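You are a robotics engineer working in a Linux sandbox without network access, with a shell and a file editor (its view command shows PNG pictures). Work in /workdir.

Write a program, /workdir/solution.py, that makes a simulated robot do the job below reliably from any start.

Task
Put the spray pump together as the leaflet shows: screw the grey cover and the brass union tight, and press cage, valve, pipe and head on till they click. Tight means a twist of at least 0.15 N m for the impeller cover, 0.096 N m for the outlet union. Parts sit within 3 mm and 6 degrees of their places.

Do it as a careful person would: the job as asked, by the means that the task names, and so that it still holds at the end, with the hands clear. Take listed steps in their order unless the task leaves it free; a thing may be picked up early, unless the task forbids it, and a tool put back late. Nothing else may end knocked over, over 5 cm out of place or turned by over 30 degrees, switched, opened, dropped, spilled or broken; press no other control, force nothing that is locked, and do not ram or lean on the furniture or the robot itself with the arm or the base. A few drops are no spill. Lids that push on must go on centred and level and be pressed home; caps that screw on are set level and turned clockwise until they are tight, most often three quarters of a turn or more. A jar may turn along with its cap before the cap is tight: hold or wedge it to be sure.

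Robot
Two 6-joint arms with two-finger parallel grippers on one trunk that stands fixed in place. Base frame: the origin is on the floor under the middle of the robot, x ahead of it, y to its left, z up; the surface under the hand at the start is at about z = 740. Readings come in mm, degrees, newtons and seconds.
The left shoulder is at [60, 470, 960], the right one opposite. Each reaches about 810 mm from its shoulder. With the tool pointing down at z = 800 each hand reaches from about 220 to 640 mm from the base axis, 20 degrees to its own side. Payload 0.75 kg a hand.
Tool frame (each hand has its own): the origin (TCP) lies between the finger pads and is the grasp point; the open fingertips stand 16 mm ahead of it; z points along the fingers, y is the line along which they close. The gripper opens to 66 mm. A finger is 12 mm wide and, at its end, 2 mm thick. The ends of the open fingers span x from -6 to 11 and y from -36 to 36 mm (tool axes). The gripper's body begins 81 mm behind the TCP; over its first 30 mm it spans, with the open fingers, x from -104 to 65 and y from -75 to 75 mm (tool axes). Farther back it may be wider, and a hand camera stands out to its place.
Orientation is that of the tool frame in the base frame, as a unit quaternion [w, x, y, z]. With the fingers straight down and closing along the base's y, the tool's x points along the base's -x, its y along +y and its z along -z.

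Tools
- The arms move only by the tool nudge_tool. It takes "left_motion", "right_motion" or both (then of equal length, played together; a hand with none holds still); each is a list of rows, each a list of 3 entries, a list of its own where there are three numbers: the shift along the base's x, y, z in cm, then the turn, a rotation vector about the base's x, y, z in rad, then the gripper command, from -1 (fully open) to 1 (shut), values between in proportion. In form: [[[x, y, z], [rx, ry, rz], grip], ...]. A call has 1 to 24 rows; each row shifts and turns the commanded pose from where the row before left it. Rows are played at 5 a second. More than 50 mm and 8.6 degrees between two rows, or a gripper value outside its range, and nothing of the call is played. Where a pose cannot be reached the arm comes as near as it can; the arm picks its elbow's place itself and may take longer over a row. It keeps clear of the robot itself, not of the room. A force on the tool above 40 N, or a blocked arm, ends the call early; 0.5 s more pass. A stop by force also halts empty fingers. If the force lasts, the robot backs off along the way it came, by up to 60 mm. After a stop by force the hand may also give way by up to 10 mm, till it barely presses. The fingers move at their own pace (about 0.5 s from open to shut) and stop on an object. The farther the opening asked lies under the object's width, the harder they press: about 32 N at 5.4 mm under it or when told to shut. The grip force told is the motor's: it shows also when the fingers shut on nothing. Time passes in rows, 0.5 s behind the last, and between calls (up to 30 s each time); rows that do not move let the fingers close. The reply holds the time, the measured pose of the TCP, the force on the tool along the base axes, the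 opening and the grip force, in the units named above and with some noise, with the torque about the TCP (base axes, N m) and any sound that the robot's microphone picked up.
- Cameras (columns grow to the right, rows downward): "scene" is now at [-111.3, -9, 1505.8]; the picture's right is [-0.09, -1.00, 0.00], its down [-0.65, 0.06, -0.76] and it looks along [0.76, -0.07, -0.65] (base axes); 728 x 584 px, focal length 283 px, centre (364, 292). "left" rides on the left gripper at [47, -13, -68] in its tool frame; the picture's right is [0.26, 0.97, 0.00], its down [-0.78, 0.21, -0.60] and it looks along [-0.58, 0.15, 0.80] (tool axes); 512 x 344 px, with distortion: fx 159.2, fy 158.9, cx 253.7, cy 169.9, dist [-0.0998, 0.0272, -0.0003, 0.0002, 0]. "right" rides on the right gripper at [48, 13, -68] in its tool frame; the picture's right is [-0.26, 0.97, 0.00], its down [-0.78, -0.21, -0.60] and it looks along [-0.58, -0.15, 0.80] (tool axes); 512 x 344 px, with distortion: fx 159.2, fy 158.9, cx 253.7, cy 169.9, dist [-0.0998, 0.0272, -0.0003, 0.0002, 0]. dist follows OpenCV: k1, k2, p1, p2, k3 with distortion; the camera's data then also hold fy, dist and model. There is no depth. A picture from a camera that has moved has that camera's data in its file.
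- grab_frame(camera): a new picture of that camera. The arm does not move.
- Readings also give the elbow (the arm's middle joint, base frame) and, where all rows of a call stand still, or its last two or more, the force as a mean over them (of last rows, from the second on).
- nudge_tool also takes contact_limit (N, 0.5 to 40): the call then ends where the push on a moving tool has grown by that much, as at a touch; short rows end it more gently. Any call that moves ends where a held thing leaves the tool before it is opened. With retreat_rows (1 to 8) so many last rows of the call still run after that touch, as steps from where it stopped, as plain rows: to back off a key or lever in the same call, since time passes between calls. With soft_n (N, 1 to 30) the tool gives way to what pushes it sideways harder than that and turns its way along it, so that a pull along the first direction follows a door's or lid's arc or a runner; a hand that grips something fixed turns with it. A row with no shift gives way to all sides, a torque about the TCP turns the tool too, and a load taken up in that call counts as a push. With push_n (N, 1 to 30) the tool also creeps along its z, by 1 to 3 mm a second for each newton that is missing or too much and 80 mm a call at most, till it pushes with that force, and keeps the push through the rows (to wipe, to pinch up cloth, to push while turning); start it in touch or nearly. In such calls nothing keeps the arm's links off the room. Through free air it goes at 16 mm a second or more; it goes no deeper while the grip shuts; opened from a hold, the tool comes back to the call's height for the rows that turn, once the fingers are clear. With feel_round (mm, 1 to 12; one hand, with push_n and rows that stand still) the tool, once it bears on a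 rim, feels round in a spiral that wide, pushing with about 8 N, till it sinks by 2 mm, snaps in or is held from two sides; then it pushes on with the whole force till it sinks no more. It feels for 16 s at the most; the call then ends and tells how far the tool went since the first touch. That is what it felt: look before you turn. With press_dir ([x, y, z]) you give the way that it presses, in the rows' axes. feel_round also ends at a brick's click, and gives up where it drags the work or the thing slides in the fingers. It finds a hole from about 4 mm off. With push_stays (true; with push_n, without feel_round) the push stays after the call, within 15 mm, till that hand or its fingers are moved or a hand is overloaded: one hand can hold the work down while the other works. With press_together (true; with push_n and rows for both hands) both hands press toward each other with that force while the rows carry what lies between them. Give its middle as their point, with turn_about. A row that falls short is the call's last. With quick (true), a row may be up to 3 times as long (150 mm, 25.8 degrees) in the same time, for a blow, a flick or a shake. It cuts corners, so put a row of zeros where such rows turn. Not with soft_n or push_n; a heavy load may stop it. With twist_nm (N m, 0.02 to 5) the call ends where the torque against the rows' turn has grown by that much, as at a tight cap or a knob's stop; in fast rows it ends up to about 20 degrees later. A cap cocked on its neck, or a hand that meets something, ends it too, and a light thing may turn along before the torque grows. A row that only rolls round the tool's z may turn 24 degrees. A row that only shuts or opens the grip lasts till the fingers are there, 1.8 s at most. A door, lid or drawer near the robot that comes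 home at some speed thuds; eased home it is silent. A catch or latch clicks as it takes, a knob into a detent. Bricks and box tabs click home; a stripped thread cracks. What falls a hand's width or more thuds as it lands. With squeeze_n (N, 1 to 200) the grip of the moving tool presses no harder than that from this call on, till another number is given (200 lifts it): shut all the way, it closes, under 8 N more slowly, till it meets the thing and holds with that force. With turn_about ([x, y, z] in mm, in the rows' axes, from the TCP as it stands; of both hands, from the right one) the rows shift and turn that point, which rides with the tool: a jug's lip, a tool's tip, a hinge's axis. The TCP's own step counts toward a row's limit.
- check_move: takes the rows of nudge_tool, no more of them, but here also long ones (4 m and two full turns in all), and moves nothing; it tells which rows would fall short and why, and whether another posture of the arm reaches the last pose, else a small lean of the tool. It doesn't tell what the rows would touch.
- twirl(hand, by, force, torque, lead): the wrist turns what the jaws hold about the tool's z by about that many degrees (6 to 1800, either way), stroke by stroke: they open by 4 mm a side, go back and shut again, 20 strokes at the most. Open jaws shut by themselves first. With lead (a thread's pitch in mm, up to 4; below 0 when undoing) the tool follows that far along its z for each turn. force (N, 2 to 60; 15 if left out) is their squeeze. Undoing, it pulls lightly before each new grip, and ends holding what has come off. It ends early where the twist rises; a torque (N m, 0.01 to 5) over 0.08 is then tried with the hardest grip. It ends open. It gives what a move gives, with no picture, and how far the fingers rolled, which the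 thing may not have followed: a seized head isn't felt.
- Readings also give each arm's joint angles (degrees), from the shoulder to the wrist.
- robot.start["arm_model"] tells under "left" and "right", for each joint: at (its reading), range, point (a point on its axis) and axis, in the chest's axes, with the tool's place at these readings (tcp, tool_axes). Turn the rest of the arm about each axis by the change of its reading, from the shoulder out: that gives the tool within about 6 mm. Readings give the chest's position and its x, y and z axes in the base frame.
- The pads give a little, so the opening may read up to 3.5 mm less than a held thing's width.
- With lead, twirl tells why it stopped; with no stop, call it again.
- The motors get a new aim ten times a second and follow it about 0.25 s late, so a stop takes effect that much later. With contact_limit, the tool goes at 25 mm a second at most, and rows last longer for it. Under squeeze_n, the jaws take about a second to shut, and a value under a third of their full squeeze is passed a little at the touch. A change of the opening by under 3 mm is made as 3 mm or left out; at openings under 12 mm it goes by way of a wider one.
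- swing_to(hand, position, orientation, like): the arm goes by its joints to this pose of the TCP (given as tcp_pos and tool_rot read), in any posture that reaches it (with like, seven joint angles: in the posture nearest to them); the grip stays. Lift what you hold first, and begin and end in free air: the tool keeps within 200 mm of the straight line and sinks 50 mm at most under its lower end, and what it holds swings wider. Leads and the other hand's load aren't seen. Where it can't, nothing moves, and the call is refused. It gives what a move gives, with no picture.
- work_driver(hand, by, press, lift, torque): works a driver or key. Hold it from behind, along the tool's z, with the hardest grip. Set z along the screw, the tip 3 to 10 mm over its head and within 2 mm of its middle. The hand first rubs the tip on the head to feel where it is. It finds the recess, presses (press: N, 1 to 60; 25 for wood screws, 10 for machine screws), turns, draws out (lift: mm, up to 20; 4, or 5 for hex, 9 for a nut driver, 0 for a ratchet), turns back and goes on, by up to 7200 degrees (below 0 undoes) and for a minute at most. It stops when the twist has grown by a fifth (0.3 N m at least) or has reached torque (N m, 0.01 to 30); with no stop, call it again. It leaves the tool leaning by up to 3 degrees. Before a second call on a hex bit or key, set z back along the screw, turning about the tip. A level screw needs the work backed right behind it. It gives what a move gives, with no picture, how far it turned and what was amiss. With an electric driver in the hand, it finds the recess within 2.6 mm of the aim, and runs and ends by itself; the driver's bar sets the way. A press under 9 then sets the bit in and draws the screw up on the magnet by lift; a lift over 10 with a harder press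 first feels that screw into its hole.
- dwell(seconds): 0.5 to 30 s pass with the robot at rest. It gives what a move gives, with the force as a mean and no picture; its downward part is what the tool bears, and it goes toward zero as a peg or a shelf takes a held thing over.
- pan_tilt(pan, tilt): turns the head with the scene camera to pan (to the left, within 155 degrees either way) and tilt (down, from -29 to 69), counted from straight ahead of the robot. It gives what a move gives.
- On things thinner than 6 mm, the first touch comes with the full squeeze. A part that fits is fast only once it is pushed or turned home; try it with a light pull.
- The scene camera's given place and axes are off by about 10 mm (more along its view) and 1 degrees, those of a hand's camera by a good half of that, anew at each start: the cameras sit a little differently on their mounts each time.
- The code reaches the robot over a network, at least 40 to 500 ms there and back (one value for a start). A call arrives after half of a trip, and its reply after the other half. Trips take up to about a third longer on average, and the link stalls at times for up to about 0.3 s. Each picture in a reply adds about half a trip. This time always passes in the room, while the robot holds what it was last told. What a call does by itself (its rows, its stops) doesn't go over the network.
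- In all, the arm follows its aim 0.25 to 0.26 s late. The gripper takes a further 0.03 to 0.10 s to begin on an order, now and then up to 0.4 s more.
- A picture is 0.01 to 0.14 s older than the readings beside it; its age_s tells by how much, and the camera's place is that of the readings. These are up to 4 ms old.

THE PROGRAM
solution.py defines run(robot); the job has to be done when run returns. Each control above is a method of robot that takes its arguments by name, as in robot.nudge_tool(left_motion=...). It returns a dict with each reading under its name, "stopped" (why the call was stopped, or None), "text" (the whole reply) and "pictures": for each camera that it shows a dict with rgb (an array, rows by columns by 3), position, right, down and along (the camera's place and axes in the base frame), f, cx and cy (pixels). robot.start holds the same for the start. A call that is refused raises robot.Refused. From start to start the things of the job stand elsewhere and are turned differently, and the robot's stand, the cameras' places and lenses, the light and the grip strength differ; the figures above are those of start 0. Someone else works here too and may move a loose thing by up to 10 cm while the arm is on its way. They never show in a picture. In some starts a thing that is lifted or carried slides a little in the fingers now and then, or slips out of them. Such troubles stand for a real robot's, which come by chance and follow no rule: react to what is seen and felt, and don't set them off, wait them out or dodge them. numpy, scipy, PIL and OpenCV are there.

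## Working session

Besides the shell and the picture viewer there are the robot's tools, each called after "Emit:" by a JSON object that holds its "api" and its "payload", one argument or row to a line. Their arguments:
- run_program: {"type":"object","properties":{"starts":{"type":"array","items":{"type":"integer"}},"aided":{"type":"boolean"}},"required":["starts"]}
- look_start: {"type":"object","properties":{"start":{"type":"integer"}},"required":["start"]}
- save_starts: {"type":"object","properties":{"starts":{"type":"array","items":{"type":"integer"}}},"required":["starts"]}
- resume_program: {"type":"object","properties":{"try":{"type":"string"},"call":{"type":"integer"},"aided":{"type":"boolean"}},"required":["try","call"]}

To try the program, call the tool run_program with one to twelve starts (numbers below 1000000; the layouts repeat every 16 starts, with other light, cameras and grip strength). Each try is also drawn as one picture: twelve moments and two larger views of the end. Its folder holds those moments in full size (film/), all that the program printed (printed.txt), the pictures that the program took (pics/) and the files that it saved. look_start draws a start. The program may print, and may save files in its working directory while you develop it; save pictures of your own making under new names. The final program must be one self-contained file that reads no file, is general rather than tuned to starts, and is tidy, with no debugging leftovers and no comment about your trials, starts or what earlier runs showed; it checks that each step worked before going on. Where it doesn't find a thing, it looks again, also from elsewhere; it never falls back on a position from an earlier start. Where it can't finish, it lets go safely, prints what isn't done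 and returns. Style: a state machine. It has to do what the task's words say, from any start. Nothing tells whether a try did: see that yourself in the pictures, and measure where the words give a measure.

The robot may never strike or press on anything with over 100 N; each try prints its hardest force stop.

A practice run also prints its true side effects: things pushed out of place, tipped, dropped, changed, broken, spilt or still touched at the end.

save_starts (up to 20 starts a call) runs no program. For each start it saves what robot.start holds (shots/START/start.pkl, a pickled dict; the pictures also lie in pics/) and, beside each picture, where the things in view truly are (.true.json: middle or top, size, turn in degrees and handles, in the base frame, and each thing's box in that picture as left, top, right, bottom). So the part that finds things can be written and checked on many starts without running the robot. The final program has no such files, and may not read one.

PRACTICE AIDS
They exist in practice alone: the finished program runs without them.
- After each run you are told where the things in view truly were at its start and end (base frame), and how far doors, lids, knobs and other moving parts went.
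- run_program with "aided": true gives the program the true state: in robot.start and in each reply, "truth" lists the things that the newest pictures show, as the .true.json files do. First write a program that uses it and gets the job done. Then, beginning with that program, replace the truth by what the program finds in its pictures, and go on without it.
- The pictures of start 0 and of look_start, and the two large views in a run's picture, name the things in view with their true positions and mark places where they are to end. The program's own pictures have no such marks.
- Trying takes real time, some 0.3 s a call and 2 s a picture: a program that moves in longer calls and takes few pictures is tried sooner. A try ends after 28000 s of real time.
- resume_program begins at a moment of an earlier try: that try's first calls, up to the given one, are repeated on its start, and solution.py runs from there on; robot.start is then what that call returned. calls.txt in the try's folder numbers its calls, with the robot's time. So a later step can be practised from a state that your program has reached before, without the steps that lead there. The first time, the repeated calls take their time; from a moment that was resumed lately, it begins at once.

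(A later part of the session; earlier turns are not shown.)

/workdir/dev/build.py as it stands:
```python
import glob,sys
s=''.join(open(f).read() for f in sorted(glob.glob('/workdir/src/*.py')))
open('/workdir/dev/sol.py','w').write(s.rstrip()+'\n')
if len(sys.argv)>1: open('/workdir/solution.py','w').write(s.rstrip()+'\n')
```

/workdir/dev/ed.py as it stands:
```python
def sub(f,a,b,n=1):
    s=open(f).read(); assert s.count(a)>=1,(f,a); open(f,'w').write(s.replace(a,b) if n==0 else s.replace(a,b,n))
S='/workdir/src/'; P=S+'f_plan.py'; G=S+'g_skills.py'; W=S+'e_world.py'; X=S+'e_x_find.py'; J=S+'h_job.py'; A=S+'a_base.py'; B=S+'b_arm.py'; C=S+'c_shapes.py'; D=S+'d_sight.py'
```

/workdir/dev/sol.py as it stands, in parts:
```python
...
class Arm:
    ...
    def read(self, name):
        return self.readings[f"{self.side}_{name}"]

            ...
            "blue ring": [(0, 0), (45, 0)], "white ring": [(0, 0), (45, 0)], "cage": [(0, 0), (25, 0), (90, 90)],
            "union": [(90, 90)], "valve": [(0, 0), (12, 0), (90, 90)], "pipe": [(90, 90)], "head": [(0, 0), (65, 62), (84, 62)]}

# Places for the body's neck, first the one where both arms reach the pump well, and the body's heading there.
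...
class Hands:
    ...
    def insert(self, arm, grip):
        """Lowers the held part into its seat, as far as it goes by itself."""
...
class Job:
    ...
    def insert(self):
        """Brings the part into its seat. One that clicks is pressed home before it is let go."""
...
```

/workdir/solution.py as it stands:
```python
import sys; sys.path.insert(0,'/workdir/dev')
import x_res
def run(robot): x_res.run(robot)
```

```bash
cd /workdir && cat runs/082_start133/log.txt | cut -c1-200
```

```text
[1158] CHECK_BASE head t=2363 cpu=0
[1161] LOCATE head t=2370 cpu=1
[1192]   adopt head est[ 420. -372.  754.]/177/126 true[ 419. -372.  755.]/180/-149
[1192] ASSESS head est[ 420. -372.  754.]/177/126 true[ 419. -372.  755.]/180/-149
[1192] FETCH head t=2458 cpu=9
[1192]   hold right slant -130 cost 28 stage 8
[1207]   took gap 15.5 F 9.4 pad[-1.2 -1.7  5.6] axis[41. -1. 40.] head 0.53/79/1.5
[1209]   held gap 15.5 F -2.8 est[ 420. -373.  792.]/177/-59 true[ 421. -372.  793.]/180/-149 pad[-0.7 -1.1  5.4] axis[41. -0. 40.] head 0.68/79/1.0
[1209] SET_DOWN head t=2493 cpu=15
[1211]   held gap 15.5 F 1.7 est[ 394. -204.  802.]/177/-29 true[ 395. -204.  802.]/180/-125 pad[-0.6 -1.4  6.1] axis[40. -0. 41.] head 0.62/78/1.0
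[1219] LOCATE head t=2515 cpu=18
[1223]   adopt head est[ 391. -209.  756.]/176/-138 true[ 390. -210.  755.]/180/-123
[1223] ASSESS head est[ 391. -209.  756.]/176/-138 true[ 390. -210.  755.]/180/-123
[1223] FETCH head t=2525 cpu=20
[1223]   hold right slant -130 cost 28 stage 8
[1225]   jump head 6.2/4 est[ 392. -208.  750.]/174/-86 true[ 390. -210.  755.]/180/-123 head 0.62/99/2.0
[1242]   adopt head est[ 393. -211.  754.]/178/-90 true[ 392. -212.  755.]/180/-123
[1247]   took gap 15.5 F 6.7 pad[-0.6  1.8  5.2] axis[41.  0. 40.] head 0.61/76/1.7
[1249]   held gap 15.5 F -2.6 est[ 395. -211.  797.]/178/56 true[ 394. -211.  797.]/179/-122 pad[-0.6  2.1  5.4] axis[41.  0. 39.] head 0.69/75/0.6
[1249] SET_DOWN head t=2572 cpu=27
[1251]   held gap 15.5 F -3.3 est[ 392. -211.  800.]/178/54 true[ 392. -212.  801.]/179/-122 pad[-0.7  2.2  5.5] axis[41.  0. 39.] head 0.67/75/0.2
[1260] LOCATE head t=2595 cpu=30
[1265]   adopt head est[ 391. -209.  756.]/179/173 true[ 390. -210.  755.]/180/-122
[1265] ASSESS head est[ 391. -209.  756.]/179/173 true[ 390. -210.  755.]/180/-122
[1265] FETCH head t=2606 cpu=32
[1265]   hold right slant 140 cost 27 stage 8
[1285]   jump head 0.2/6 est[ 391. -208.  756.]/174/-115 true[ 391. -210.  756.]/178/-121 head 0.67/46/1.5
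[1285]   took gap 15.5 F 3.4 pad[ 0.1 -1.8  7.6] axis[-33.  -0.  47.] head 0.67/46/1.5
[1287]   jump head 2.1/5 est[ 390. -209.  791.]/176/-59 true[ 390. -209.  793.]/178/-121 head 0.91/44/1.2
[1287]   held gap 15.5 F -2.7 est[ 390. -209.  791.]/176/-59 true[ 390. -209.  793.]/178/-121 pad[-1.4 -0.7  5.9] axis[-34.  -5.  45.] head 0.91/44/1.2
[1287] SET_DOWN head t=2644 cpu=36
[1289]   held gap 15.5 F -3.2 est[ 389. -209.  800.]/176/-60 true[ 390. -210.  801.]/178/-121 pad[-1.5 -0.7  5.6] axis[-34.  -5.  45.] head 0.85/46/0.3
[1298] LOCATE head t=2666 cpu=39
[1302]   adopt head est[ 392. -209.  755.]/178/-141 true[ 392. -210.  755.]/180/-122
[1302] ASSESS head est[ 392. -209.  755.]/178/-141 true[ 392. -210.  755.]/180/-122
[1302] FETCH head t=2672 cpu=41
[1302]   hold right slant 140 cost 28 stage 8
[1319]   took gap 15.5 F 2.2 pad[0.2 0.6 7.8] axis[-37.   1.  44.] head 0.77/45/0.5
[1321]   held gap 15.2 F -2.6 est[ 388. -210.  795.]/179/42 true[ 388. -209.  793.]/179/-122 pad[0.3 1.  7.8] axis[-36.   2.  44.] head 0.67/45/0.9
[1321] SET_DOWN head t=2709 cpu=45
[1323]   jump head 2.1/6 est[ 387. -211.  797.]/173/69 true[ 388. -209.  798.]/179/-122 head 0.77/54/1.3
[1323]   held gap 15.2 F -2.4 est[ 387. -211.  797.]/173/69 true[ 388. -209.  798.]/179/-122 pad[-0.6  2.2  6. ] axis[-33.   6.  46.] head 0.77/54/1.3
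[1331] LOCATE head t=2730 cpu=49
[1335]   adopt head est[ 391. -208.  755.]/178/-156 true[ 390. -209.  755.]/180/-122
[1335] ASSESS head est[ 391. -208.  755.]/178/-156 true[ 390. -209.  755.]/180/-122
[1335] FETCH head t=2739 cpu=50
[1335]   hold right slant -130 cost 30 stage 8
[1352]   took gap 15.5 F 5.3 pad[-2.6 -0.3  5.6] axis[41.  0. 39.] head 0.53/75/1.4
[1354]   held gap 15.5 F -3.2 est[ 390. -209.  796.]/177/6 true[ 389. -209.  796.]/179/-122 pad[-3.5 -0.4  6.2] axis[42. -0. 39.] head 0.68/74/1.2
[1354] SET_DOWN head t=2775 cpu=55
[1356]   held gap 15.5 F -3.0 est[ 389. -209.  800.]/177/7 true[ 389. -210.  800.]/179/-122 pad[-3.9 -0.5  6.5] axis[42.  0. 39.] head 0.64/75/0.6
[1363]   touch F [-2.3 -2.4  4.4] short by [0.9 0.4 1. ]
[1365] LOCATE head t=2798 cpu=59
[1369]   adopt head est[ 392. -209.  755.]/176/175 true[ 391. -210.  755.]/180/-122
[1369] ASSESS head est[ 392. -209.  755.]/176/175 true[ 391. -210.  755.]/180/-122
[1369] FETCH head t=2807 cpu=60
[1369]   hold right slant -130 cost 26 stage 8
[1386]   jump head 3.2/9 est[ 390. -209.  756.]/174/-27 true[ 391. -210.  755.]/180/-122 head 0.65/94/1.9
[1392]   took gap 15.9 F 4.4 pad[1.1 0.4 5.5] axis[45.  0. 35.] head 0.71/74/0.8
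[1394]   held gap 15.5 F -3.4 est[ 389. -214.  791.]/176/-19 true[ 389. -214.  791.]/179/-123 pad[1.2 0.6 5.7] axis[45.  1. 35.] head 0.64/73/0.6
[1394] SET_DOWN head t=2852 cpu=65
[1397]   held gap 15.5 F 0.5 est[ 389. -211.  802.]/84/151 true[ 390. -211.  804.]/81/116 pad[1.3 0.4 5.7] axis[45.  0. 35.] head 0.53/73/0.5
[1406] LOCATE head t=2880 cpu=68
[1410]   adopt head est[ 395. -211.  753.]/64/156 true[ 395. -211.  754.]/64/89
[1410] ASSESS head est[ 395. -211.  753.]/64/156 true[ 395. -211.  754.]/64/89
[1410] FETCH head t=2887 cpu=69
[1410]   hold right slant -20 cost 6 direct 25.5
[1426]   jump head 3.3/1 est[ 393. -208.  755.]/64/157 true[ 395. -210.  754.]/64/87 head 0.84/31/1.1
[1426]   took gap 36.6 F 3.4 pad[ 0.8  0.5 22.7] axis[ 20.  -1. -54.] head 0.84/31/1.1
[1428]   held gap 36.6 F -2.4 est[ 393. -209.  795.]/64/156 true[ 394. -210.  794.]/64/86 pad[ 1.5  0.5 23.8] axis[ 21.  -0. -53.] head 0.97/34/1.1
[1428] INSERT head t=2917 cpu=71
[1430]   held gap 36.6 F -2.2 est[340. -67. 946.]/2/45 true[340. -67. 945.]/5/59 pad[ 0.7  0.9 23.9] axis[ 20.   2. -53.] head 0.91/35/1.3 body 0.56/143/1.3 pipe 0.57/91/1.1
[1439]   jump head 1.0/5 est[ -1.9  -2.2 167.9]/5 true[ -0.8  -1.8 167. ]/1 head 0.93/30/0.9
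[1456]   held gap 36.6 F 3.6 est[ -0.3  -2.4 162.3]/2 true[  2.2  -0.8 162. ]/9 pad[ 0.5  0.1 24.2] axis[ 20.  11. -52.] head 0.94/31/0.8 body 0.69/96/0.8
[1457]     press 6 [2.1 1.6 2. ] [320.2 -52.5 937.7]
[1458]     press 10 [-1.1  1.5  4.9] [320.  -53.8 935.8]
[1459]     press 14 [ 0.1  0.9 15.5] [318.3 -54.2 934.2]
[1460]     press 18 [-1.  -0.2 16.5] [317.2 -53.2 933.7]
[1461]     press 22 [ 2.6  2.  21.7] [316.7 -53.3 932.9]
[1462]     press 26 [ 1.4  2.1 25.4] [316.9 -53.  932.6]
[1463]     press 30 [ 0.9  1.  31.2] [317.7 -52.  932.6]
[1464]     press 34 [ 0.8  2.3 33. ] [317.6 -52.2 931.6]
[1465]     press 37 [-0.8 -0.2 32.7] [317.3 -52.4 931.4]
[1468] LOCATE head t=2983 cpu=73
[1470]   jump head 5.8/3 est[ -1.4  -2.1 157.2]/2 true[ -0.8   0.2 157. ]/5 head 0.77/71/2.7
[1472] ASSESS head est[ -2.1  -3.2 158.5]/2 true[ -0.8   0.2 157. ]/5
[1472] PUSH head t=2994 cpu=74
[1484]     press 6 [0.5 2.3 8.4] [315.1 -44.3 944.6]
[1485]     press 10 [ 1.8  0.9 11.2] [315.6 -42.9 944.1]
[1486]     press 14 [0.2 0.1 9.9] [315.9 -43.2 943.6]
[1487]     ! nudge_tool  heard: snap
[1487]     press 18 [ 1.9  2.2 17.9] [316.4 -42.8 941.7]
[1489] LOCATE head t=3027 cpu=75
[1493] ASSESS head est[  0.1  -0.3 154. ]/0 true[  0.2   2.2 154. ]/1
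[1493] ACCEPT head t=3036 cpu=76
[1493] FINISH body t=3036 cpu=76
```

```bash
cd /workdir && cat > /tmp/e2.py <<'E'
import sys; sys.path.insert(0,'/workdir/dev')
from ed import *
sub(P,'''            "union": [(90, 90)], "valve": [(0, 0), (12, 0), (90, 90)], "pipe": [(90, 90)], "head": [(0, 0), (65, 62), (84, 62)]}''',
'''            "union": [(90, 90)], "valve": [(0, 0), (12, 0), (90, 90)], "pipe": [(90, 90)],
            "head": [(0, 0), (65, 62), (84, 62), (100, 62)]}''')
E
python3 /tmp/e2.py && python3 dev/build.py x && python3 -m pyflakes solution.py 2>/dev/null; python3 -c "import ast;ast.parse(open('solution.py').read())" && wc solution.py && awk 'length>135' solution.py | wc -l; grep -n "open(\|import \|pickle\|truth" solution.py; cp -r src src_083; cp solution.py dev/final_083.py
```

```text
  2190  14229 114013 solution.py
6
5:import functools
6:import itertools
7:import math
8:import re
9:from collections import namedtuple
11:import cv2
12:import numpy as np
13:from scipy.spatial.transform import Rotation
1198:def wide_open(grip):
1309:            room = min(self.hand_room(U, wide_open(grip), others, floor - 8) for U in (T, before))
1633:        arm.opening = wide_open(grip)
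1656:            arm.open_to(wide_open(grip), rows=3)
1881:        goal = self.reach_down(arm, part, grip.height - 5, wide_open(grip), roll=-45)
1886:            arm.open_to(wide_open(grip), rows=3)
```

Emit:
{"api": "run_program", "payload": {
  "starts": [150,151,152,153,154,155,156,157,158,159,160,161]
}}

```text
start 150: the program ran to its end; ended at 1642 s after 1061 calls; force stops 0; side effects: none; picture: runs/083_start150/film.png
truly, at the start (base frame, mm): pump body middle [525.0, -106.0, 771.0], turned 170.0 degrees; impeller middle [465.0, 91.0, 765.0], turned 176.0 degrees; seal ring middle [517.0, 186.0, 763.0], turned -90.0 degrees; coarse filter ring middle [573.0, 91.0, 756.0], turned -132.0 degrees; fine filter ring middle [622.0, 160.0, 755.0], turned 80.0 degrees; impeller cover middle [517.0, 269.0, 769.0], turned -90.0 degrees; filter cage middle [601.0, 269.0, 765.0], turned -90.0 degrees; outlet union middle [568.0, -203.0, 762.0], turned -3.0 degrees; check valve middle [552.0, -263.0, 760.0], turned 13.0 degrees; riser pipe middle [603.0, -214.0, 783.0], turned -93.0 degrees; spray head middle [720.0, -198.0, 755.0], turned 107.0 degrees; riser board middle [563.0, -250.0, 750.0], turned -93.0 degrees; filter board middle [559.0, 186.0, 752.0], turned -90.0 degrees
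truly, at the end (base frame, mm): pump body middle [308.0, -13.0, 771.0], turned -113.0 degrees; seal ring middle [316.0, 7.0, 794.0], turned -164.0 degrees; coarse filter ring middle [315.0, 8.0, 815.0], turned 73.0 degrees; fine filter ring middle [315.0, 7.0, 828.0], turned 19.0 degrees; impeller cover middle [316.0, 8.0, 815.0], turned -157.0 degrees; filter cage middle [316.0, 8.0, 824.0], turned -167.0 degrees; outlet union middle [291.0, -52.0, 804.0], turned 142.0 degrees; check valve middle [291.0, -52.0, 829.0], turned -2.0 degrees; riser pipe middle [291.0, -53.0, 871.0], turned -68.0 degrees; spray head middle [290.0, -53.0, 909.0], turned 54.0 degrees; riser board middle [561.0, -249.0, 750.0], turned -93.0 degrees; filter board middle [560.0, 183.0, 752.0], turned -90.0 degrees
cover: turned by 730 degrees to a twist of 0.55 N m
union: turned by 1112 degrees to a twist of 0.39 N m
The pump is put together.

start 151: the program ran to its end; ended at 1597 s after 974 calls; force stops 0; side effects: none; picture: runs/083_start151/film.png
truly, at the start (base frame, mm): pump body middle [509.0, -32.0, 771.0], turned 136.0 degrees; impeller middle [485.0, 84.0, 774.0], turned -166.0 degrees; seal ring middle [516.0, 181.0, 763.0], turned -92.0 degrees; coarse filter ring middle [639.0, 80.0, 756.0], turned 136.0 degrees; fine filter ring middle [600.0, 178.0, 755.0], turned -92.0 degrees; impeller cover middle [508.0, 258.0, 769.0], turned -88.0 degrees; filter cage middle [625.0, 290.0, 765.0], turned 6.0 degrees; outlet union middle [499.0, -187.0, 762.0], turned -162.0 degrees; check valve middle [509.0, -246.0, 760.0], turned 44.0 degrees; riser pipe middle [607.0, -217.0, 783.0], turned -98.0 degrees; spray head middle [570.0, -268.0, 764.0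], turned -9.0 degrees; filter board middle [558.0, 179.0, 752.0], turned -92.0 degrees; riser board middle [564.0, -249.0, 750.0], turned -98.0 degrees
truly, at the end (base frame, mm): pump body middle [307.0, -4.0, 771.0], turned -84.0 degrees; seal ring middle [305.0, 18.0, 794.0], turned -144.0 degrees; coarse filter ring middle [304.0, 17.0, 815.0], turned 10.0 degrees; fine filter ring middle [304.0, 17.0, 828.0], turned -133.0 degrees; impeller cover middle [305.0, 17.0, 815.0], turned -146.0 degrees; filter cage middle [305.0, 17.0, 824.0], turned -65.0 degrees; outlet union middle [311.0, -47.0, 804.0], turned -115.0 degrees; check valve middle [311.0, -47.0, 829.0], turned 61.0 degrees; riser pipe middle [311.0, -47.0, 871.0], turned -66.0 degrees; spray head middle [311.0, -47.0, 909.0], turned 31.0 degrees; riser board middle [561.0, -251.0, 750.0], turned -97.0 degrees; filter board middle [556.0, 179.0, 752.0], turned -92.0 degrees
cover: turned by 730 degrees to a twist of 0.49 N m
union: turned by 1086 degrees to a twist of 0.37 N m
The pump is put together.

start 152: the program ran to its end; ended at 2001 s after 1067 calls; force stops 0; side effects: none; picture: runs/083_start152/film.png
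truly, at the start (base frame, mm): pump body middle [594.0, -25.0, 771.0], turned -9.0 degrees; impeller middle [486.0, 113.0, 774.0], turned 138.0 degrees; seal ring middle [515.0, 197.0, 763.0], turned -87.0 degrees; coarse filter ring middle [639.0, 135.0, 756.0], turned 51.0 degrees; fine filter ring middle [629.0, 207.0, 755.0], turned -86.0 degrees; impeller cover middle [528.0, 302.0, 769.0], turned 89.0 degrees; filter cage middle [630.0, 295.0, 765.0], turned -161.0 degrees; outlet union middle [498.0, -261.0, 762.0], turned 96.0 degrees; check valve middle [536.0, -143.0, 751.0], turned -105.0 degrees; riser pipe middle [597.0, -211.0, 783.0], turned -90.0 degrees; spray head middle [567.0, -306.0, 764.0], turned -61.0 degrees; filter board middle [557.0, 199.0, 752.0], turned -87.0 degrees
truly, at the end (base frame, mm): pump body middle [302.0, -2.0, 771.0], turned -87.0 degrees; coarse filter ring middle [302.0, 20.0, 815.0], turned 108.0 degrees; fine filter ring middle [301.0, 20.0, 828.0], turned -111.0 degrees; impeller cover middle [301.0, 20.0, 815.0], turned 62.0 degrees; filter cage middle [301.0, 20.0, 824.0], turned 150.0 degrees; outlet union middle [304.0, -44.0, 804.0], turned -119.0 degrees; check valve middle [304.0, -44.0, 829.0], turned -160.0 degrees; riser pipe middle [305.0, -44.0, 871.0], turned -60.0 degrees; spray head middle [305.0, -44.0, 909.0], turned -30.0 degrees; riser board middle [558.0, -249.0, 750.0], turned -90.0 degrees; filter board middle [556.0, 197.0, 752.0], turned -87.0 degrees
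cover: turned by 734 degrees to a twist of 0.63 N m
union: turned by 1089 degrees to a twist of 0.34 N m
The pump is put together.

start 153: the program ran to its end; ended at 1535 s after 1011 calls; force stops 0; side effects: none; picture: runs/083_start153/film.png
truly, at the start (base frame, mm): pump body middle [525.0, -53.0, 771.0], turned 122.0 degrees; impeller middle [503.0, 116.0, 774.0], turned -96.0 degrees; seal ring middle [511.0, 195.0, 763.0], turned -96.0 degrees; coarse filter ring middle [637.0, 111.0, 754.0], turned -110.0 degrees; fine filter ring middle [576.0, 187.0, 755.0], turned 38.0 degrees; impeller cover middle [479.0, 281.0, 769.0], turned -169.0 degrees; filter cage middle [637.0, 315.0, 761.0], turned -110.0 degrees; outlet union middle [502.0, -252.0, 762.0], turned -136.0 degrees; check valve middle [615.0, -303.0, 760.0], turned -3.0 degrees; riser pipe middle [606.0, -234.0, 783.0], turned -106.0 degrees; spray head middle [561.0, -302.0, 764.0], turned 112.0 degrees; filter board middle [553.0, 191.0, 752.0], turned -96.0 degrees; riser board middle [559.0, -261.0, 750.0], turned -106.0 degrees
truly, at the end (base frame, mm): pump body middle [304.0, -6.0, 771.0], turned -90.0 degrees; seal ring middle [305.0, 17.0, 794.0], turned -149.0 degrees; coarse filter ring middle [304.0, 16.0, 815.0], turned 32.0 degrees; fine filter ring middle [304.0, 16.0, 828.0], turned -7.0 degrees; impeller cover middle [304.0, 16.0, 815.0], turned 157.0 degrees; filter cage middle [304.0, 16.0, 824.0], turned -169.0 degrees; outlet union middle [304.0, -49.0, 804.0], turned -116.0 degrees; check valve middle [304.0, -49.0, 829.0], turned 12.0 degrees; riser pipe middle [304.0, -49.0, 871.0], turned -72.0 degrees; spray head middle [303.0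, -49.0, 909.0], turned 162.0 degrees; riser board middle [558.0, -261.0, 750.0], turned -105.0 degrees; filter board middle [546.0, 192.0, 752.0], turned -97.0 degrees
cover: turned by 729 degrees to a twist of 0.56 N m
blue ring: a pose is out of reach
union: turned by 1084 degrees to a twist of 0.43 N m
The pump is put together.

start 154: the program ran to its end; ended at 1548 s after 924 calls; force stops 0; side effects: none; picture: runs/083_start154/film.png
truly, at the start (base frame, mm): pump body middle [538.0, -60.0, 771.0], turned -37.0 degrees; impeller middle [529.0, 113.0, 774.0], turned -114.0 degrees; seal ring middle [534.0, 219.0, 763.0], turned -80.0 degrees; coarse filter ring middle [606.0, 134.0, 756.0], turned 29.0 degrees; fine filter ring middle [626.0, 246.0, 755.0], turned 133.0 degrees; impeller cover middle [488.0, 298.0, 769.0], turned 82.0 degrees; filter cage middle [603.0, 315.0, 765.0], turned -80.0 degrees; outlet union middle [508.0, -173.0, 753.0], turned 70.0 degrees; check valve middle [494.0, -330.0, 760.0], turned -38.0 degrees; riser pipe middle [601.0, -220.0, 783.0], turned -87.0 degrees; spray head middle [580.0, -312.0, 764.0], turned -109.0 degrees; filter board middle [576.0, 226.0, 752.0], turned -80.0 degrees; riser board middle [565.0, -260.0, 750.0], turned -87.0 degrees
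truly, at the end (base frame, mm): pump body middle [311.0, -4.0, 771.0], turned -90.0 degrees; impeller cover middle [311.0, 18.0, 815.0], turned 39.0 degrees; filter cage middle [311.0, 18.0, 824.0], turned -135.0 degrees; outlet union middle [311.0, -47.0, 804.0], turned 133.0 degrees; riser pipe middle [603.0, -220.0, 783.0], turned -88.0 degrees; spray head middle [581.0, -312.0, 764.0], turned -109.0 degrees; riser board middle [567.0, -259.0, 750.0], turned -88.0 degrees; filter board middle [575.0, 224.0, 752.0], turned -80.0 degrees
cover: turned by 730 degrees to a twist of 0.51 N m
union: turned by 1090 degrees to a twist of 0.35 N m
valve: there is no way to take it
valve: it is out of reach
valve: it is out of reach
Not done: valve, pipe, head

start 155: the program ran to its end; ended at 1554 s after 1029 calls; force stops 0; side effects: none; picture: runs/083_start155/film.png
truly, at the start (base frame, mm): pump body middle [587.0, -41.0, 771.0], turned -39.0 degrees; impeller middle [546.0, 79.0, 774.0], turned 28.0 degrees; seal ring middle [509.0, 177.0, 763.0], turned -87.0 degrees; coarse filter ring middle [631.0, 65.0, 756.0], turned 171.0 degrees; fine filter ring middle [630.0, 198.0, 755.0], turned -1.0 degrees; impeller cover middle [505.0, 260.0, 769.0], turned -87.0 degrees; filter cage middle [587.0, 290.0, 765.0], turned 32.0 degrees; outlet union middle [608.0, -240.0, 762.0], turned -89.0 degrees; check valve middle [633.0, -317.0, 753.0], turned 3.0 degrees; riser pipe middle [585.0, -196.0, 783.0], turned -78.0 degrees; spray head middle [486.0, -166.0, 755.0], turned -80.0 degrees; riser board middle [556.0, -241.0, 750.0], turned -78.0 degrees; filter board middle [551.0, 179.0, 752.0], turned -87.0 degrees
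truly, at the end (base frame, mm): pump body middle [309.0, -7.0, 771.0], turned -93.0 degrees; seal ring middle [311.0, 16.0, 794.0], turned -140.0 degrees; coarse filter ring middle [311.0, 15.0, 815.0], turned 63.0 degrees; fine filter ring middle [311.0, 16.0, 828.0], turned -27.0 degrees; impeller cover middle [311.0, 15.0, 815.0], turned -132.0 degrees; filter cage middle [311.0, 15.0, 824.0], turned -1.0 degrees; outlet union middle [307.0, -49.0, 804.0], turned -116.0 degrees; check valve middle [307.0, -50.0, 829.0], turned -93.0 degrees; riser pipe middle [306.0, -50.0, 872.0], turned -43.0 degrees; spray head middle [306.0, -50.0, 909.0], turned -49.0 degrees; riser board middle [554.0, -242.0, 750.0], turned -77.0 degrees; filter board middle [550.0, 174.0, 752.0], turned -87.0 degrees
cover: turned by 730 degrees to a twist of 0.61 N m
union: turned by 1083 degrees to a twist of 0.38 N m
The pump is put together.

start 156: the program ran to its end; ended at 1695 s after 1124 calls; force stops 0; side effects: none; picture: runs/083_start156/film.png
truly, at the start (base frame, mm): pump body middle [509.0, -56.0, 771.0], turned 177.0 degrees; impeller middle [557.0, 130.0, 774.0], turned -93.0 degrees; seal ring middle [517.0, 186.0, 763.0], turned -90.0 degrees; coarse filter ring middle [625.0, 163.0, 756.0], turned -165.0 degrees; fine filter ring middle [653.0, 267.0, 752.0], turned -89.0 degrees; impeller cover middle [466.0, 280.0, 767.0], turned -116.0 degrees; filter cage middle [573.0, 277.0, 765.0], turned 178.0 degrees; outlet union middle [420.0, -415.0, 753.0], turned -130.0 degrees; check valve middle [552.0, -189.0, 760.0], turned -120.0 degrees; riser pipe middle [597.0, -211.0, 783.0], turned -90.0 degrees; spray head middle [538.0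, -314.0, 764.0], turned -139.0 degrees; riser board middle [559.0, -249.0, 750.0], turned -90.0 degrees; folded yellow t-shirt middle [570.0, 776.0, 750.0], turned -91.0 degrees
truly, at the end (base frame, mm): pump body middle [310.0, 9.0, 771.0], turned -83.0 degrees; impeller cover middle [307.0, 30.0, 815.0], turned 178.0 degrees; filter cage middle [307.0, 30.0, 824.0], turned 152.0 degrees; outlet union middle [315.0, -34.0, 804.0], turned 139.0 degrees; check valve middle [315.0, -34.0, 829.0], turned 24.0 degrees; riser pipe middle [315.0, -34.0, 871.0], turned -62.0 degrees; spray head middle [315.0, -35.0, 909.0], turned -98.0 degrees; riser board middle [558.0, -249.0, 750.0], turned -90.0 degrees; filter board middle [556.0, 184.0, 752.0], turned -89.0 degrees
cover: turned by 726 degrees to a twist of 0.54 N m
union: turned by 1134 degrees to a twist of 0.39 N m
The pump is put together.

start 157: the program ran to its end; ended at 1618 s after 1026 calls; force stops 0; side effects: none; picture: runs/083_start157/film.png
truly, at the start (base frame, mm): pump body middle [574.0, -93.0, 771.0], turned 66.0 degrees; impeller middle [503.0, 54.0, 774.0], turned -92.0 degrees; seal ring middle [505.0, 133.0, 763.0], turned -92.0 degrees; coarse filter ring middle [603.0, 27.0, 756.0], turned -178.0 degrees; fine filter ring middle [637.0, 111.0, 753.0], turned 89.0 degrees; impeller cover middle [472.0, 245.0, 767.0], turned 17.0 degrees; filter cage middle [608.0, 262.0, 762.0], turned 158.0 degrees; outlet union middle [551.0, -312.0, 762.0], turned 155.0 degrees; check valve middle [472.0, -400.0, 751.0], turned 93.0 degrees; riser pipe middle [596.0, -263.0, 783.0], turned -92.0 degrees; spray head middle [642.0, -381.0, 755.0], turned -16.0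 degrees; filter board middle [547.0, 132.0, 752.0], turned -92.0 degrees; riser board middle [556.0, -300.0, 750.0], turned -92.0 degrees
truly, at the end (base frame, mm): pump body middle [311.0, -4.0, 771.0], turned -95.0 degrees; seal ring middle [313.0, 18.0, 794.0], turned -159.0 degrees; coarse filter ring middle [313.0, 17.0, 815.0], turned -127.0 degrees; fine filter ring middle [313.0, 17.0, 828.0], turned -49.0 degrees; impeller cover middle [313.0, 18.0, 815.0], turned -9.0 degrees; filter cage middle [313.0, 18.0, 824.0], turned 98.0 degrees; outlet union middle [307.0, -47.0, 804.0], turned -128.0 degrees; check valve middle [307.0, -47.0, 829.0], turned 107.0 degrees; riser pipe middle [307.0, -47.0, 871.0], turned -41.0 degrees; spray head middle [307.0, -47.0, 909.0], turned 35.0 degrees; riser board middle [556.0, -300.0, 750.0], turned -92.0 degrees; filter board middle [545.0, 131.0, 752.0], turned -91.0 degrees; folded yellow t-shirt middle [570.0, 726.0, 750.0], turned -91.0 degrees
body: the right arm was stopped (stopped in row 6 (right hand): the held thing left the tool; the commanded pose is now the measured one)
cover: turned by 727 degrees to a twist of 0.56 N m
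union: turned by 1095 degrees to a twist of 0.35 N m
The pump is put together.

start 158: the program ran to its end; ended at 1824 s after 1096 calls; force stops 0; side effects: none; picture: runs/083_start158/film.png
truly, at the start (base frame, mm): pump body middle [599.0, -57.0, 771.0], turned 37.0 degrees; impeller middle [550.0, 104.0, 774.0], turned -7.0 degrees; seal ring middle [515.0, 186.0, 763.0], turned -87.0 degrees; coarse filter ring middle [636.0, 88.0, 756.0], turned 77.0 degrees; fine filter ring middle [596.0, 208.0, 755.0], turned 97.0 degrees; impeller cover middle [475.0, 259.0, 769.0], turned 23.0 degrees; filter cage middle [645.0, 295.0, 762.0], turned -111.0 degrees; outlet union middle [550.0, -264.0, 762.0], turned 5.0 degrees; check valve middle [545.0, -302.0, 760.0], turned 98.0 degrees; riser pipe middle [590.0, -219.0, 783.0], turned -91.0 degrees; spray head middle [604.0, -278.0, 764.0], turned 160.0 degrees; filter board middle [557.0, 188.0, 752.0], turned -87.0 degrees; riser board middle [551.0, -256.0, 750.0], turned -91.0 degrees
truly, at the end (base frame, mm): pump body middle [324.0, 0.0, 771.0], turned -65.0 degrees; seal ring middle [316.0, 21.0, 794.0], turned -146.0 degrees; coarse filter ring middle [315.0, 21.0, 815.0], turned -38.0 degrees; fine filter ring middle [314.0, 20.0, 828.0], turned 72.0 degrees; impeller cover middle [315.0, 20.0, 815.0], turned -44.0 degrees; filter cage middle [315.0, 20.0, 824.0], turned -153.0 degrees; outlet union middle [342.0, -39.0, 804.0], turned -129.0 degrees; check valve middle [342.0, -39.0, 829.0], turned -45.0 degrees; riser pipe middle [342.0, -38.0, 871.0], turned -62.0 degrees; spray head middle [341.0, -38.0, 909.0], turned -158.0 degrees; riser board middle [550.0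, -256.0, 750.0], turned -91.0 degrees; filter board middle [558.0, 186.0, 752.0], turned -86.0 degrees
cover: turned by 731 degrees to a twist of 0.62 N m
union: turned by 1083 degrees to a twist of 0.37 N m
The pump is put together.

start 159: the program ran to its end; ended at 1612 s after 1030 calls; force stops 0; side effects: none; picture: runs/083_start159/film.png
truly, at the start (base frame, mm): pump body middle [559.0, -48.0, 771.0], turned 131.0 degrees; impeller middle [553.0, 112.0, 774.0], turned 179.0 degrees; seal ring middle [517.0, 186.0, 763.0], turned -90.0 degrees; coarse filter ring middle [622.0, 155.0, 756.0], turned 169.0 degrees; fine filter ring middle [465.0, 90.0, 752.0], turned 20.0 degrees; impeller cover middle [497.0, 320.0, 766.0], turned -139.0 degrees; filter cage middle [605.0, 304.0, 765.0], turned -28.0 degrees; outlet union middle [553.0, -210.0, 762.0], turned 165.0 degrees; check valve middle [468.0, -244.0, 753.0], turned 90.0 degrees; riser pipe middle [591.0, -211.0, 783.0], turned -82.0 degrees; spray head middle [506.0, -289.0, 764.0], turned 56.0 degrees; riser board middle [558.0, -254.0, 750.0], turned -82.0 degrees; folded yellow t-shirt middle [570.0, 776.0, 750.0], turned -91.0 degrees
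truly, at the end (base frame, mm): pump body middle [311.0, -12.0, 771.0], turned -90.0 degrees; seal ring middle [311.0, 10.0, 794.0], turned -142.0 degrees; coarse filter ring middle [311.0, 10.0, 815.0], turned -122.0 degrees; fine filter ring middle [311.0, 10.0, 828.0], turned -51.0 degrees; impeller cover middle [311.0, 10.0, 815.0], turned -131.0 degrees; filter cage middle [311.0, 10.0, 824.0], turned -85.0 degrees; outlet union middle [311.0, -55.0, 804.0], turned -121.0 degrees; check valve middle [311.0, -55.0, 829.0], turned 29.0 degrees; riser pipe middle [311.0, -55.0, 871.0], turned -50.0 degrees; spray head middle [311.0, -55.0, 909.0], turned 92.0 degrees; riser board middle [555.0, -256.0, 750.0], turned -81.0 degrees; filter board middle [559.0, 183.0, 752.0], turned -90.0 degrees
cover: turned by 726 degrees to a twist of 0.57 N m
union: turned by 1089 degrees to a twist of 0.46 N m
The pump is put together.

start 160: the program ran to its end; ended at 1571 s after 968 calls; force stops 0; side effects: none; picture: runs/083_start160/film.png
truly, at the start (base frame, mm): pump body middle [536.0, -64.0, 771.0], turned 121.0 degrees; impeller middle [560.0, 102.0, 774.0], turned 70.0 degrees; seal ring middle [527.0, 204.0, 763.0], turned -88.0 degrees; coarse filter ring middle [634.0, 140.0, 756.0], turned -131.0 degrees; fine filter ring middle [611.0, 206.0, 755.0], turned -88.0 degrees; impeller cover middle [500.0, 301.0, 769.0], turned 106.0 degrees; filter cage middle [627.0, 303.0, 765.0], turned 150.0 degrees; outlet union middle [509.0, -301.0, 763.0], turned 124.0 degrees; check valve middle [522.0, -140.0, 751.0], turned 80.0 degrees; riser pipe middle [598.0, -219.0, 783.0], turned -96.0 degrees; spray head middle [579.0,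 -268.0, 764.0], turned -51.0 degrees; filter board middle [569.0, 205.0, 752.0], turned -88.0 degrees; riser board middle [557.0, -253.0, 750.0], turned -96.0 degrees
truly, at the end (base frame, mm): pump body middle [306.0, 4.0, 771.0], turned -93.0 degrees; seal ring middle [308.0, 25.0, 794.0], turned -156.0 degrees; coarse filter ring middle [308.0, 25.0, 815.0], turned 127.0 degrees; fine filter ring middle [308.0, 26.0, 828.0], turned -122.0 degrees; impeller cover middle [308.0, 26.0, 815.0], turned 63.0 degrees; filter cage middle [308.0, 26.0, 824.0], turned 107.0 degrees; outlet union middle [304.0, -39.0, 804.0], turned -112.0 degrees; check valve middle [304.0, -39.0, 829.0], turned 63.0 degrees; riser pipe middle [304.0, -40.0, 871.0], turned -66.0 degrees; spray head middle [304.0, -40.0, 909.0], turned -11.0 degrees; riser board middle [555.0, -254.0, 750.0], turned -95.0 degrees; filter board middle [570.0, 201.0, 752.0], turned -88.0 degrees
cover: turned by 736 degrees to a twist of 0.52 N m
union: turned by 1082 degrees to a twist of 0.39 N m
The pump is put together.

start 161: the program ran to its end; ended at 1838 s after 1212 calls; force stops 1, the hardest at 40 N; side effects: none; picture: runs/083_start161/film.png
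truly, at the start (base frame, mm): pump body middle [547.0, -74.0, 771.0], turned -175.0 degrees; impeller middle [515.0, 83.0, 774.0], turned 177.0 degrees; seal ring middle [523.0, 199.0, 763.0], turned -94.0 degrees; coarse filter ring middle [650.0, 70.0, 753.0], turned 165.0 degrees; fine filter ring middle [634.0, 195.0, 755.0], turned 24.0 degrees; impeller cover middle [540.0, 310.0, 769.0], turned 59.0 degrees; filter cage middle [625.0, 272.0, 765.0], turned -77.0 degrees; outlet union middle [535.0, -162.0, 753.0], turned 172.0 degrees; check valve middle [510.0, -345.0, 751.0], turned -75.0 degrees; riser pipe middle [597.0, -211.0, 783.0], turned -90.0 degrees; spray head middle [562.0, -307.0, 764.0], turned -83.0 degrees; filter board middle [565.0, 196.0, 752.0], turned -94.0 degrees; riser board middle [559.0, -249.0, 750.0], turned -90.0 degrees
truly, at the end (base frame, mm): pump body middle [319.0, -13.0, 771.0], turned -87.0 degrees; seal ring middle [318.0, 9.0, 794.0], turned -143.0 degrees; coarse filter ring middle [317.0, 8.0, 815.0], turned -132.0 degrees; fine filter ring middle [318.0, 8.0, 828.0], turned 3.0 degrees; impeller cover middle [318.0, 9.0, 815.0], turned 10.0 degrees; filter cage middle [318.0, 9.0, 824.0], turned -132.0 degrees; outlet union middle [321.0, -56.0, 804.0], turned -172.0 degrees; check valve middle [321.0, -56.0, 829.0], turned -13.0 degrees; riser pipe middle [321.0, -56.0, 871.0], turned -62.0 degrees; spray head middle [321.0, -56.0, 909.0], turned -35.0 degrees; riser board middle [558.0, -250.0, 750.0], turned -89.0 degrees; filter board middle [565.0, 195.0, 752.0], turned -93.0 degrees
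cover: turned by 733 degrees to a twist of 0.53 N m
blue ring: it is not to be seen in the hand
white ring: it is no longer where it was
union: turned by 1109 degrees to a twist of 0.33 N m
The pump is put together.
```

```bash
cd /workdir && cmp solution.py dev/final_083.py && echo same; ls runs/083_start154 runs/083_start154/film; ls runs/083_start154/pics | wc -l; cat runs/083_start154/printed.txt; tail -130 runs/083_start154/calls.txt | cut -c1-170
```

```text
same
runs/083_start154:
calls.txt
film
film.png
pics
printed.txt
solution.py

runs/083_start154/film:
00_0s.png
01_53s.png
02_113s.png
03_163s.png
04_262s.png
05_364s.png
06_562s.png
07_775s.png
08_961s.png
09_1124s.png
10_1390s.png
11_1548s.png
512
cover: turned by 730 degrees to a twist of 0.51 N m
union: turned by 1090 degrees to a twist of 0.35 N m
valve: there is no way to take it
valve: it is out of reach
valve: it is out of reach
Not done: valve, pipe, head
795 1274.4 s nudge_tool
796 1274.5 s grab_frame
797 1278.7 s nudge_tool
798 1283.3 s nudge_tool
799 1283.4 s grab_frame
800 1287.3 s nudge_tool
801 1287.4 s grab_frame
802 1293.4 s nudge_tool
803 1295.4 s nudge_tool
804 1295.5 s grab_frame
805 1301.2 s nudge_tool
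806 1301.3 s grab_frame
807 1305.3 s nudge_tool
808 1308.3 s nudge_tool
809 1308.4 s grab_frame
810 1312.2 s nudge_tool
811 1312.3 s grab_frame
812 1318.6 s nudge_tool
813 1320.6 s nudge_tool
814 1320.7 s grab_frame
815 1325.1 s nudge_tool
816 1325.2 s grab_frame
817 1329.2 s nudge_tool
818 1329.2 s grab_frame
819 1332.8 s nudge_tool
820 1332.9 s grab_frame
821 1336.8 s nudge_tool
822 1336.8 s grab_frame
823 1340.3 s nudge_tool
824 1340.4 s grab_frame
825 1344.0 s nudge_tool
826 1344.0 s grab_frame
827 1348.4 s nudge_tool
828 1348.4 s grab_frame
829 1353.9 s nudge_tool
830 1354.0 s grab_frame
831 1357.4 s nudge_tool
832 1357.5 s grab_frame
833 1362.0 s nudge_tool
834 1362.1 s grab_frame
835 1365.2 s nudge_tool
836 1365.3 s grab_frame
837 1369.0 s nudge_tool
838 1369.1 s grab_frame
839 1372.0 s nudge_tool
840 1372.1 s grab_frame
841 1375.5 s nudge_tool
842 1375.5 s grab_frame
843 1379.2 s nudge_tool
844 1379.2 s grab_frame
845 1383.4 s nudge_tool
846 1383.5 s grab_frame
847 1386.8 s nudge_tool
848 1386.8 s grab_frame
849 1390.1 s nudge_tool
850 1393.7 s nudge_tool
851 1393.8 s grab_frame
852 1397.1 s nudge_tool
853 1397.2 s grab_frame
854 1402.5 s nudge_tool
855 1405.3 s nudge_tool
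856 1405.3 s grab_frame
857 1411.8 s nudge_tool
858 1413.7 s nudge_tool
859 1413.8 s grab_frame
860 1418.1 s nudge_tool
861 1418.2 s grab_frame
862 1422.3 s nudge_tool
863 1422.4 s grab_frame
864 1427.2 s nudge_tool
865 1427.3 s grab_frame
866 1431.7 s nudge_tool
867 1434.8 s nudge_tool
868 1434.8 s grab_frame
869 1438.2 s nudge_tool
870 1438.2 s grab_frame
871 1442.3 s nudge_tool
872 1444.7 s nudge_tool
873 1444.8 s grab_frame
874 1449.7 s nudge_tool
875 1449.7 s grab_frame
876 1454.4 s nudge_tool
877 1454.5 s grab_frame
878 1460.0 s nudge_tool
879 1460.8 s nudge_tool
880 1460.9 s grab_frame
881 1466.5 s nudge_tool
882 1467.3 s nudge_tool
883 1467.4 s grab_frame
884 1470.1 s nudge_tool
885 1470.2 s grab_frame
886 1474.4 s nudge_tool
887 1477.5 s nudge_tool
888 1477.6 s grab_frame
889 1482.3 s nudge_tool
890 1482.4 s grab_frame
891 1487.4 s nudge_tool
892 1487.5 s grab_frame
893 1489.4 s nudge_tool
894 1489.5 s grab_frame
895 1493.4 s nudge_tool
896 1493.5 s grab_frame
897 1496.5 s nudge_tool
898 1496.6 s grab_frame
899 1500.8 s nudge_tool
900 1500.9 s grab_frame
901 1503.8 s nudge_tool
902 1503.9 s grab_frame
903 1506.8 s nudge_tool
904 1506.9 s grab_frame
905 1510.0 s nudge_tool
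906 1510.1 s grab_frame
907 1513.7 s nudge_tool
908 1513.8 s grab_frame
909 1517.1 s nudge_tool
910 1517.1 s grab_frame
911 1520.9 s nudge_tool
912 1521.0 s grab_frame
913 1525.7 s nudge_tool
914 1525.8 s grab_frame
915 1531.0 s nudge_tool
916 1531.1 s grab_frame
917 1534.0 s nudge_tool
918 1534.1 s grab_frame
919 1537.8 s nudge_tool
920 1537.9 s grab_frame
921 1541.6 s nudge_tool
922 1541.7 s grab_frame
923 1546.8 s nudge_tool
924 1547.8 s nudge_tool
```

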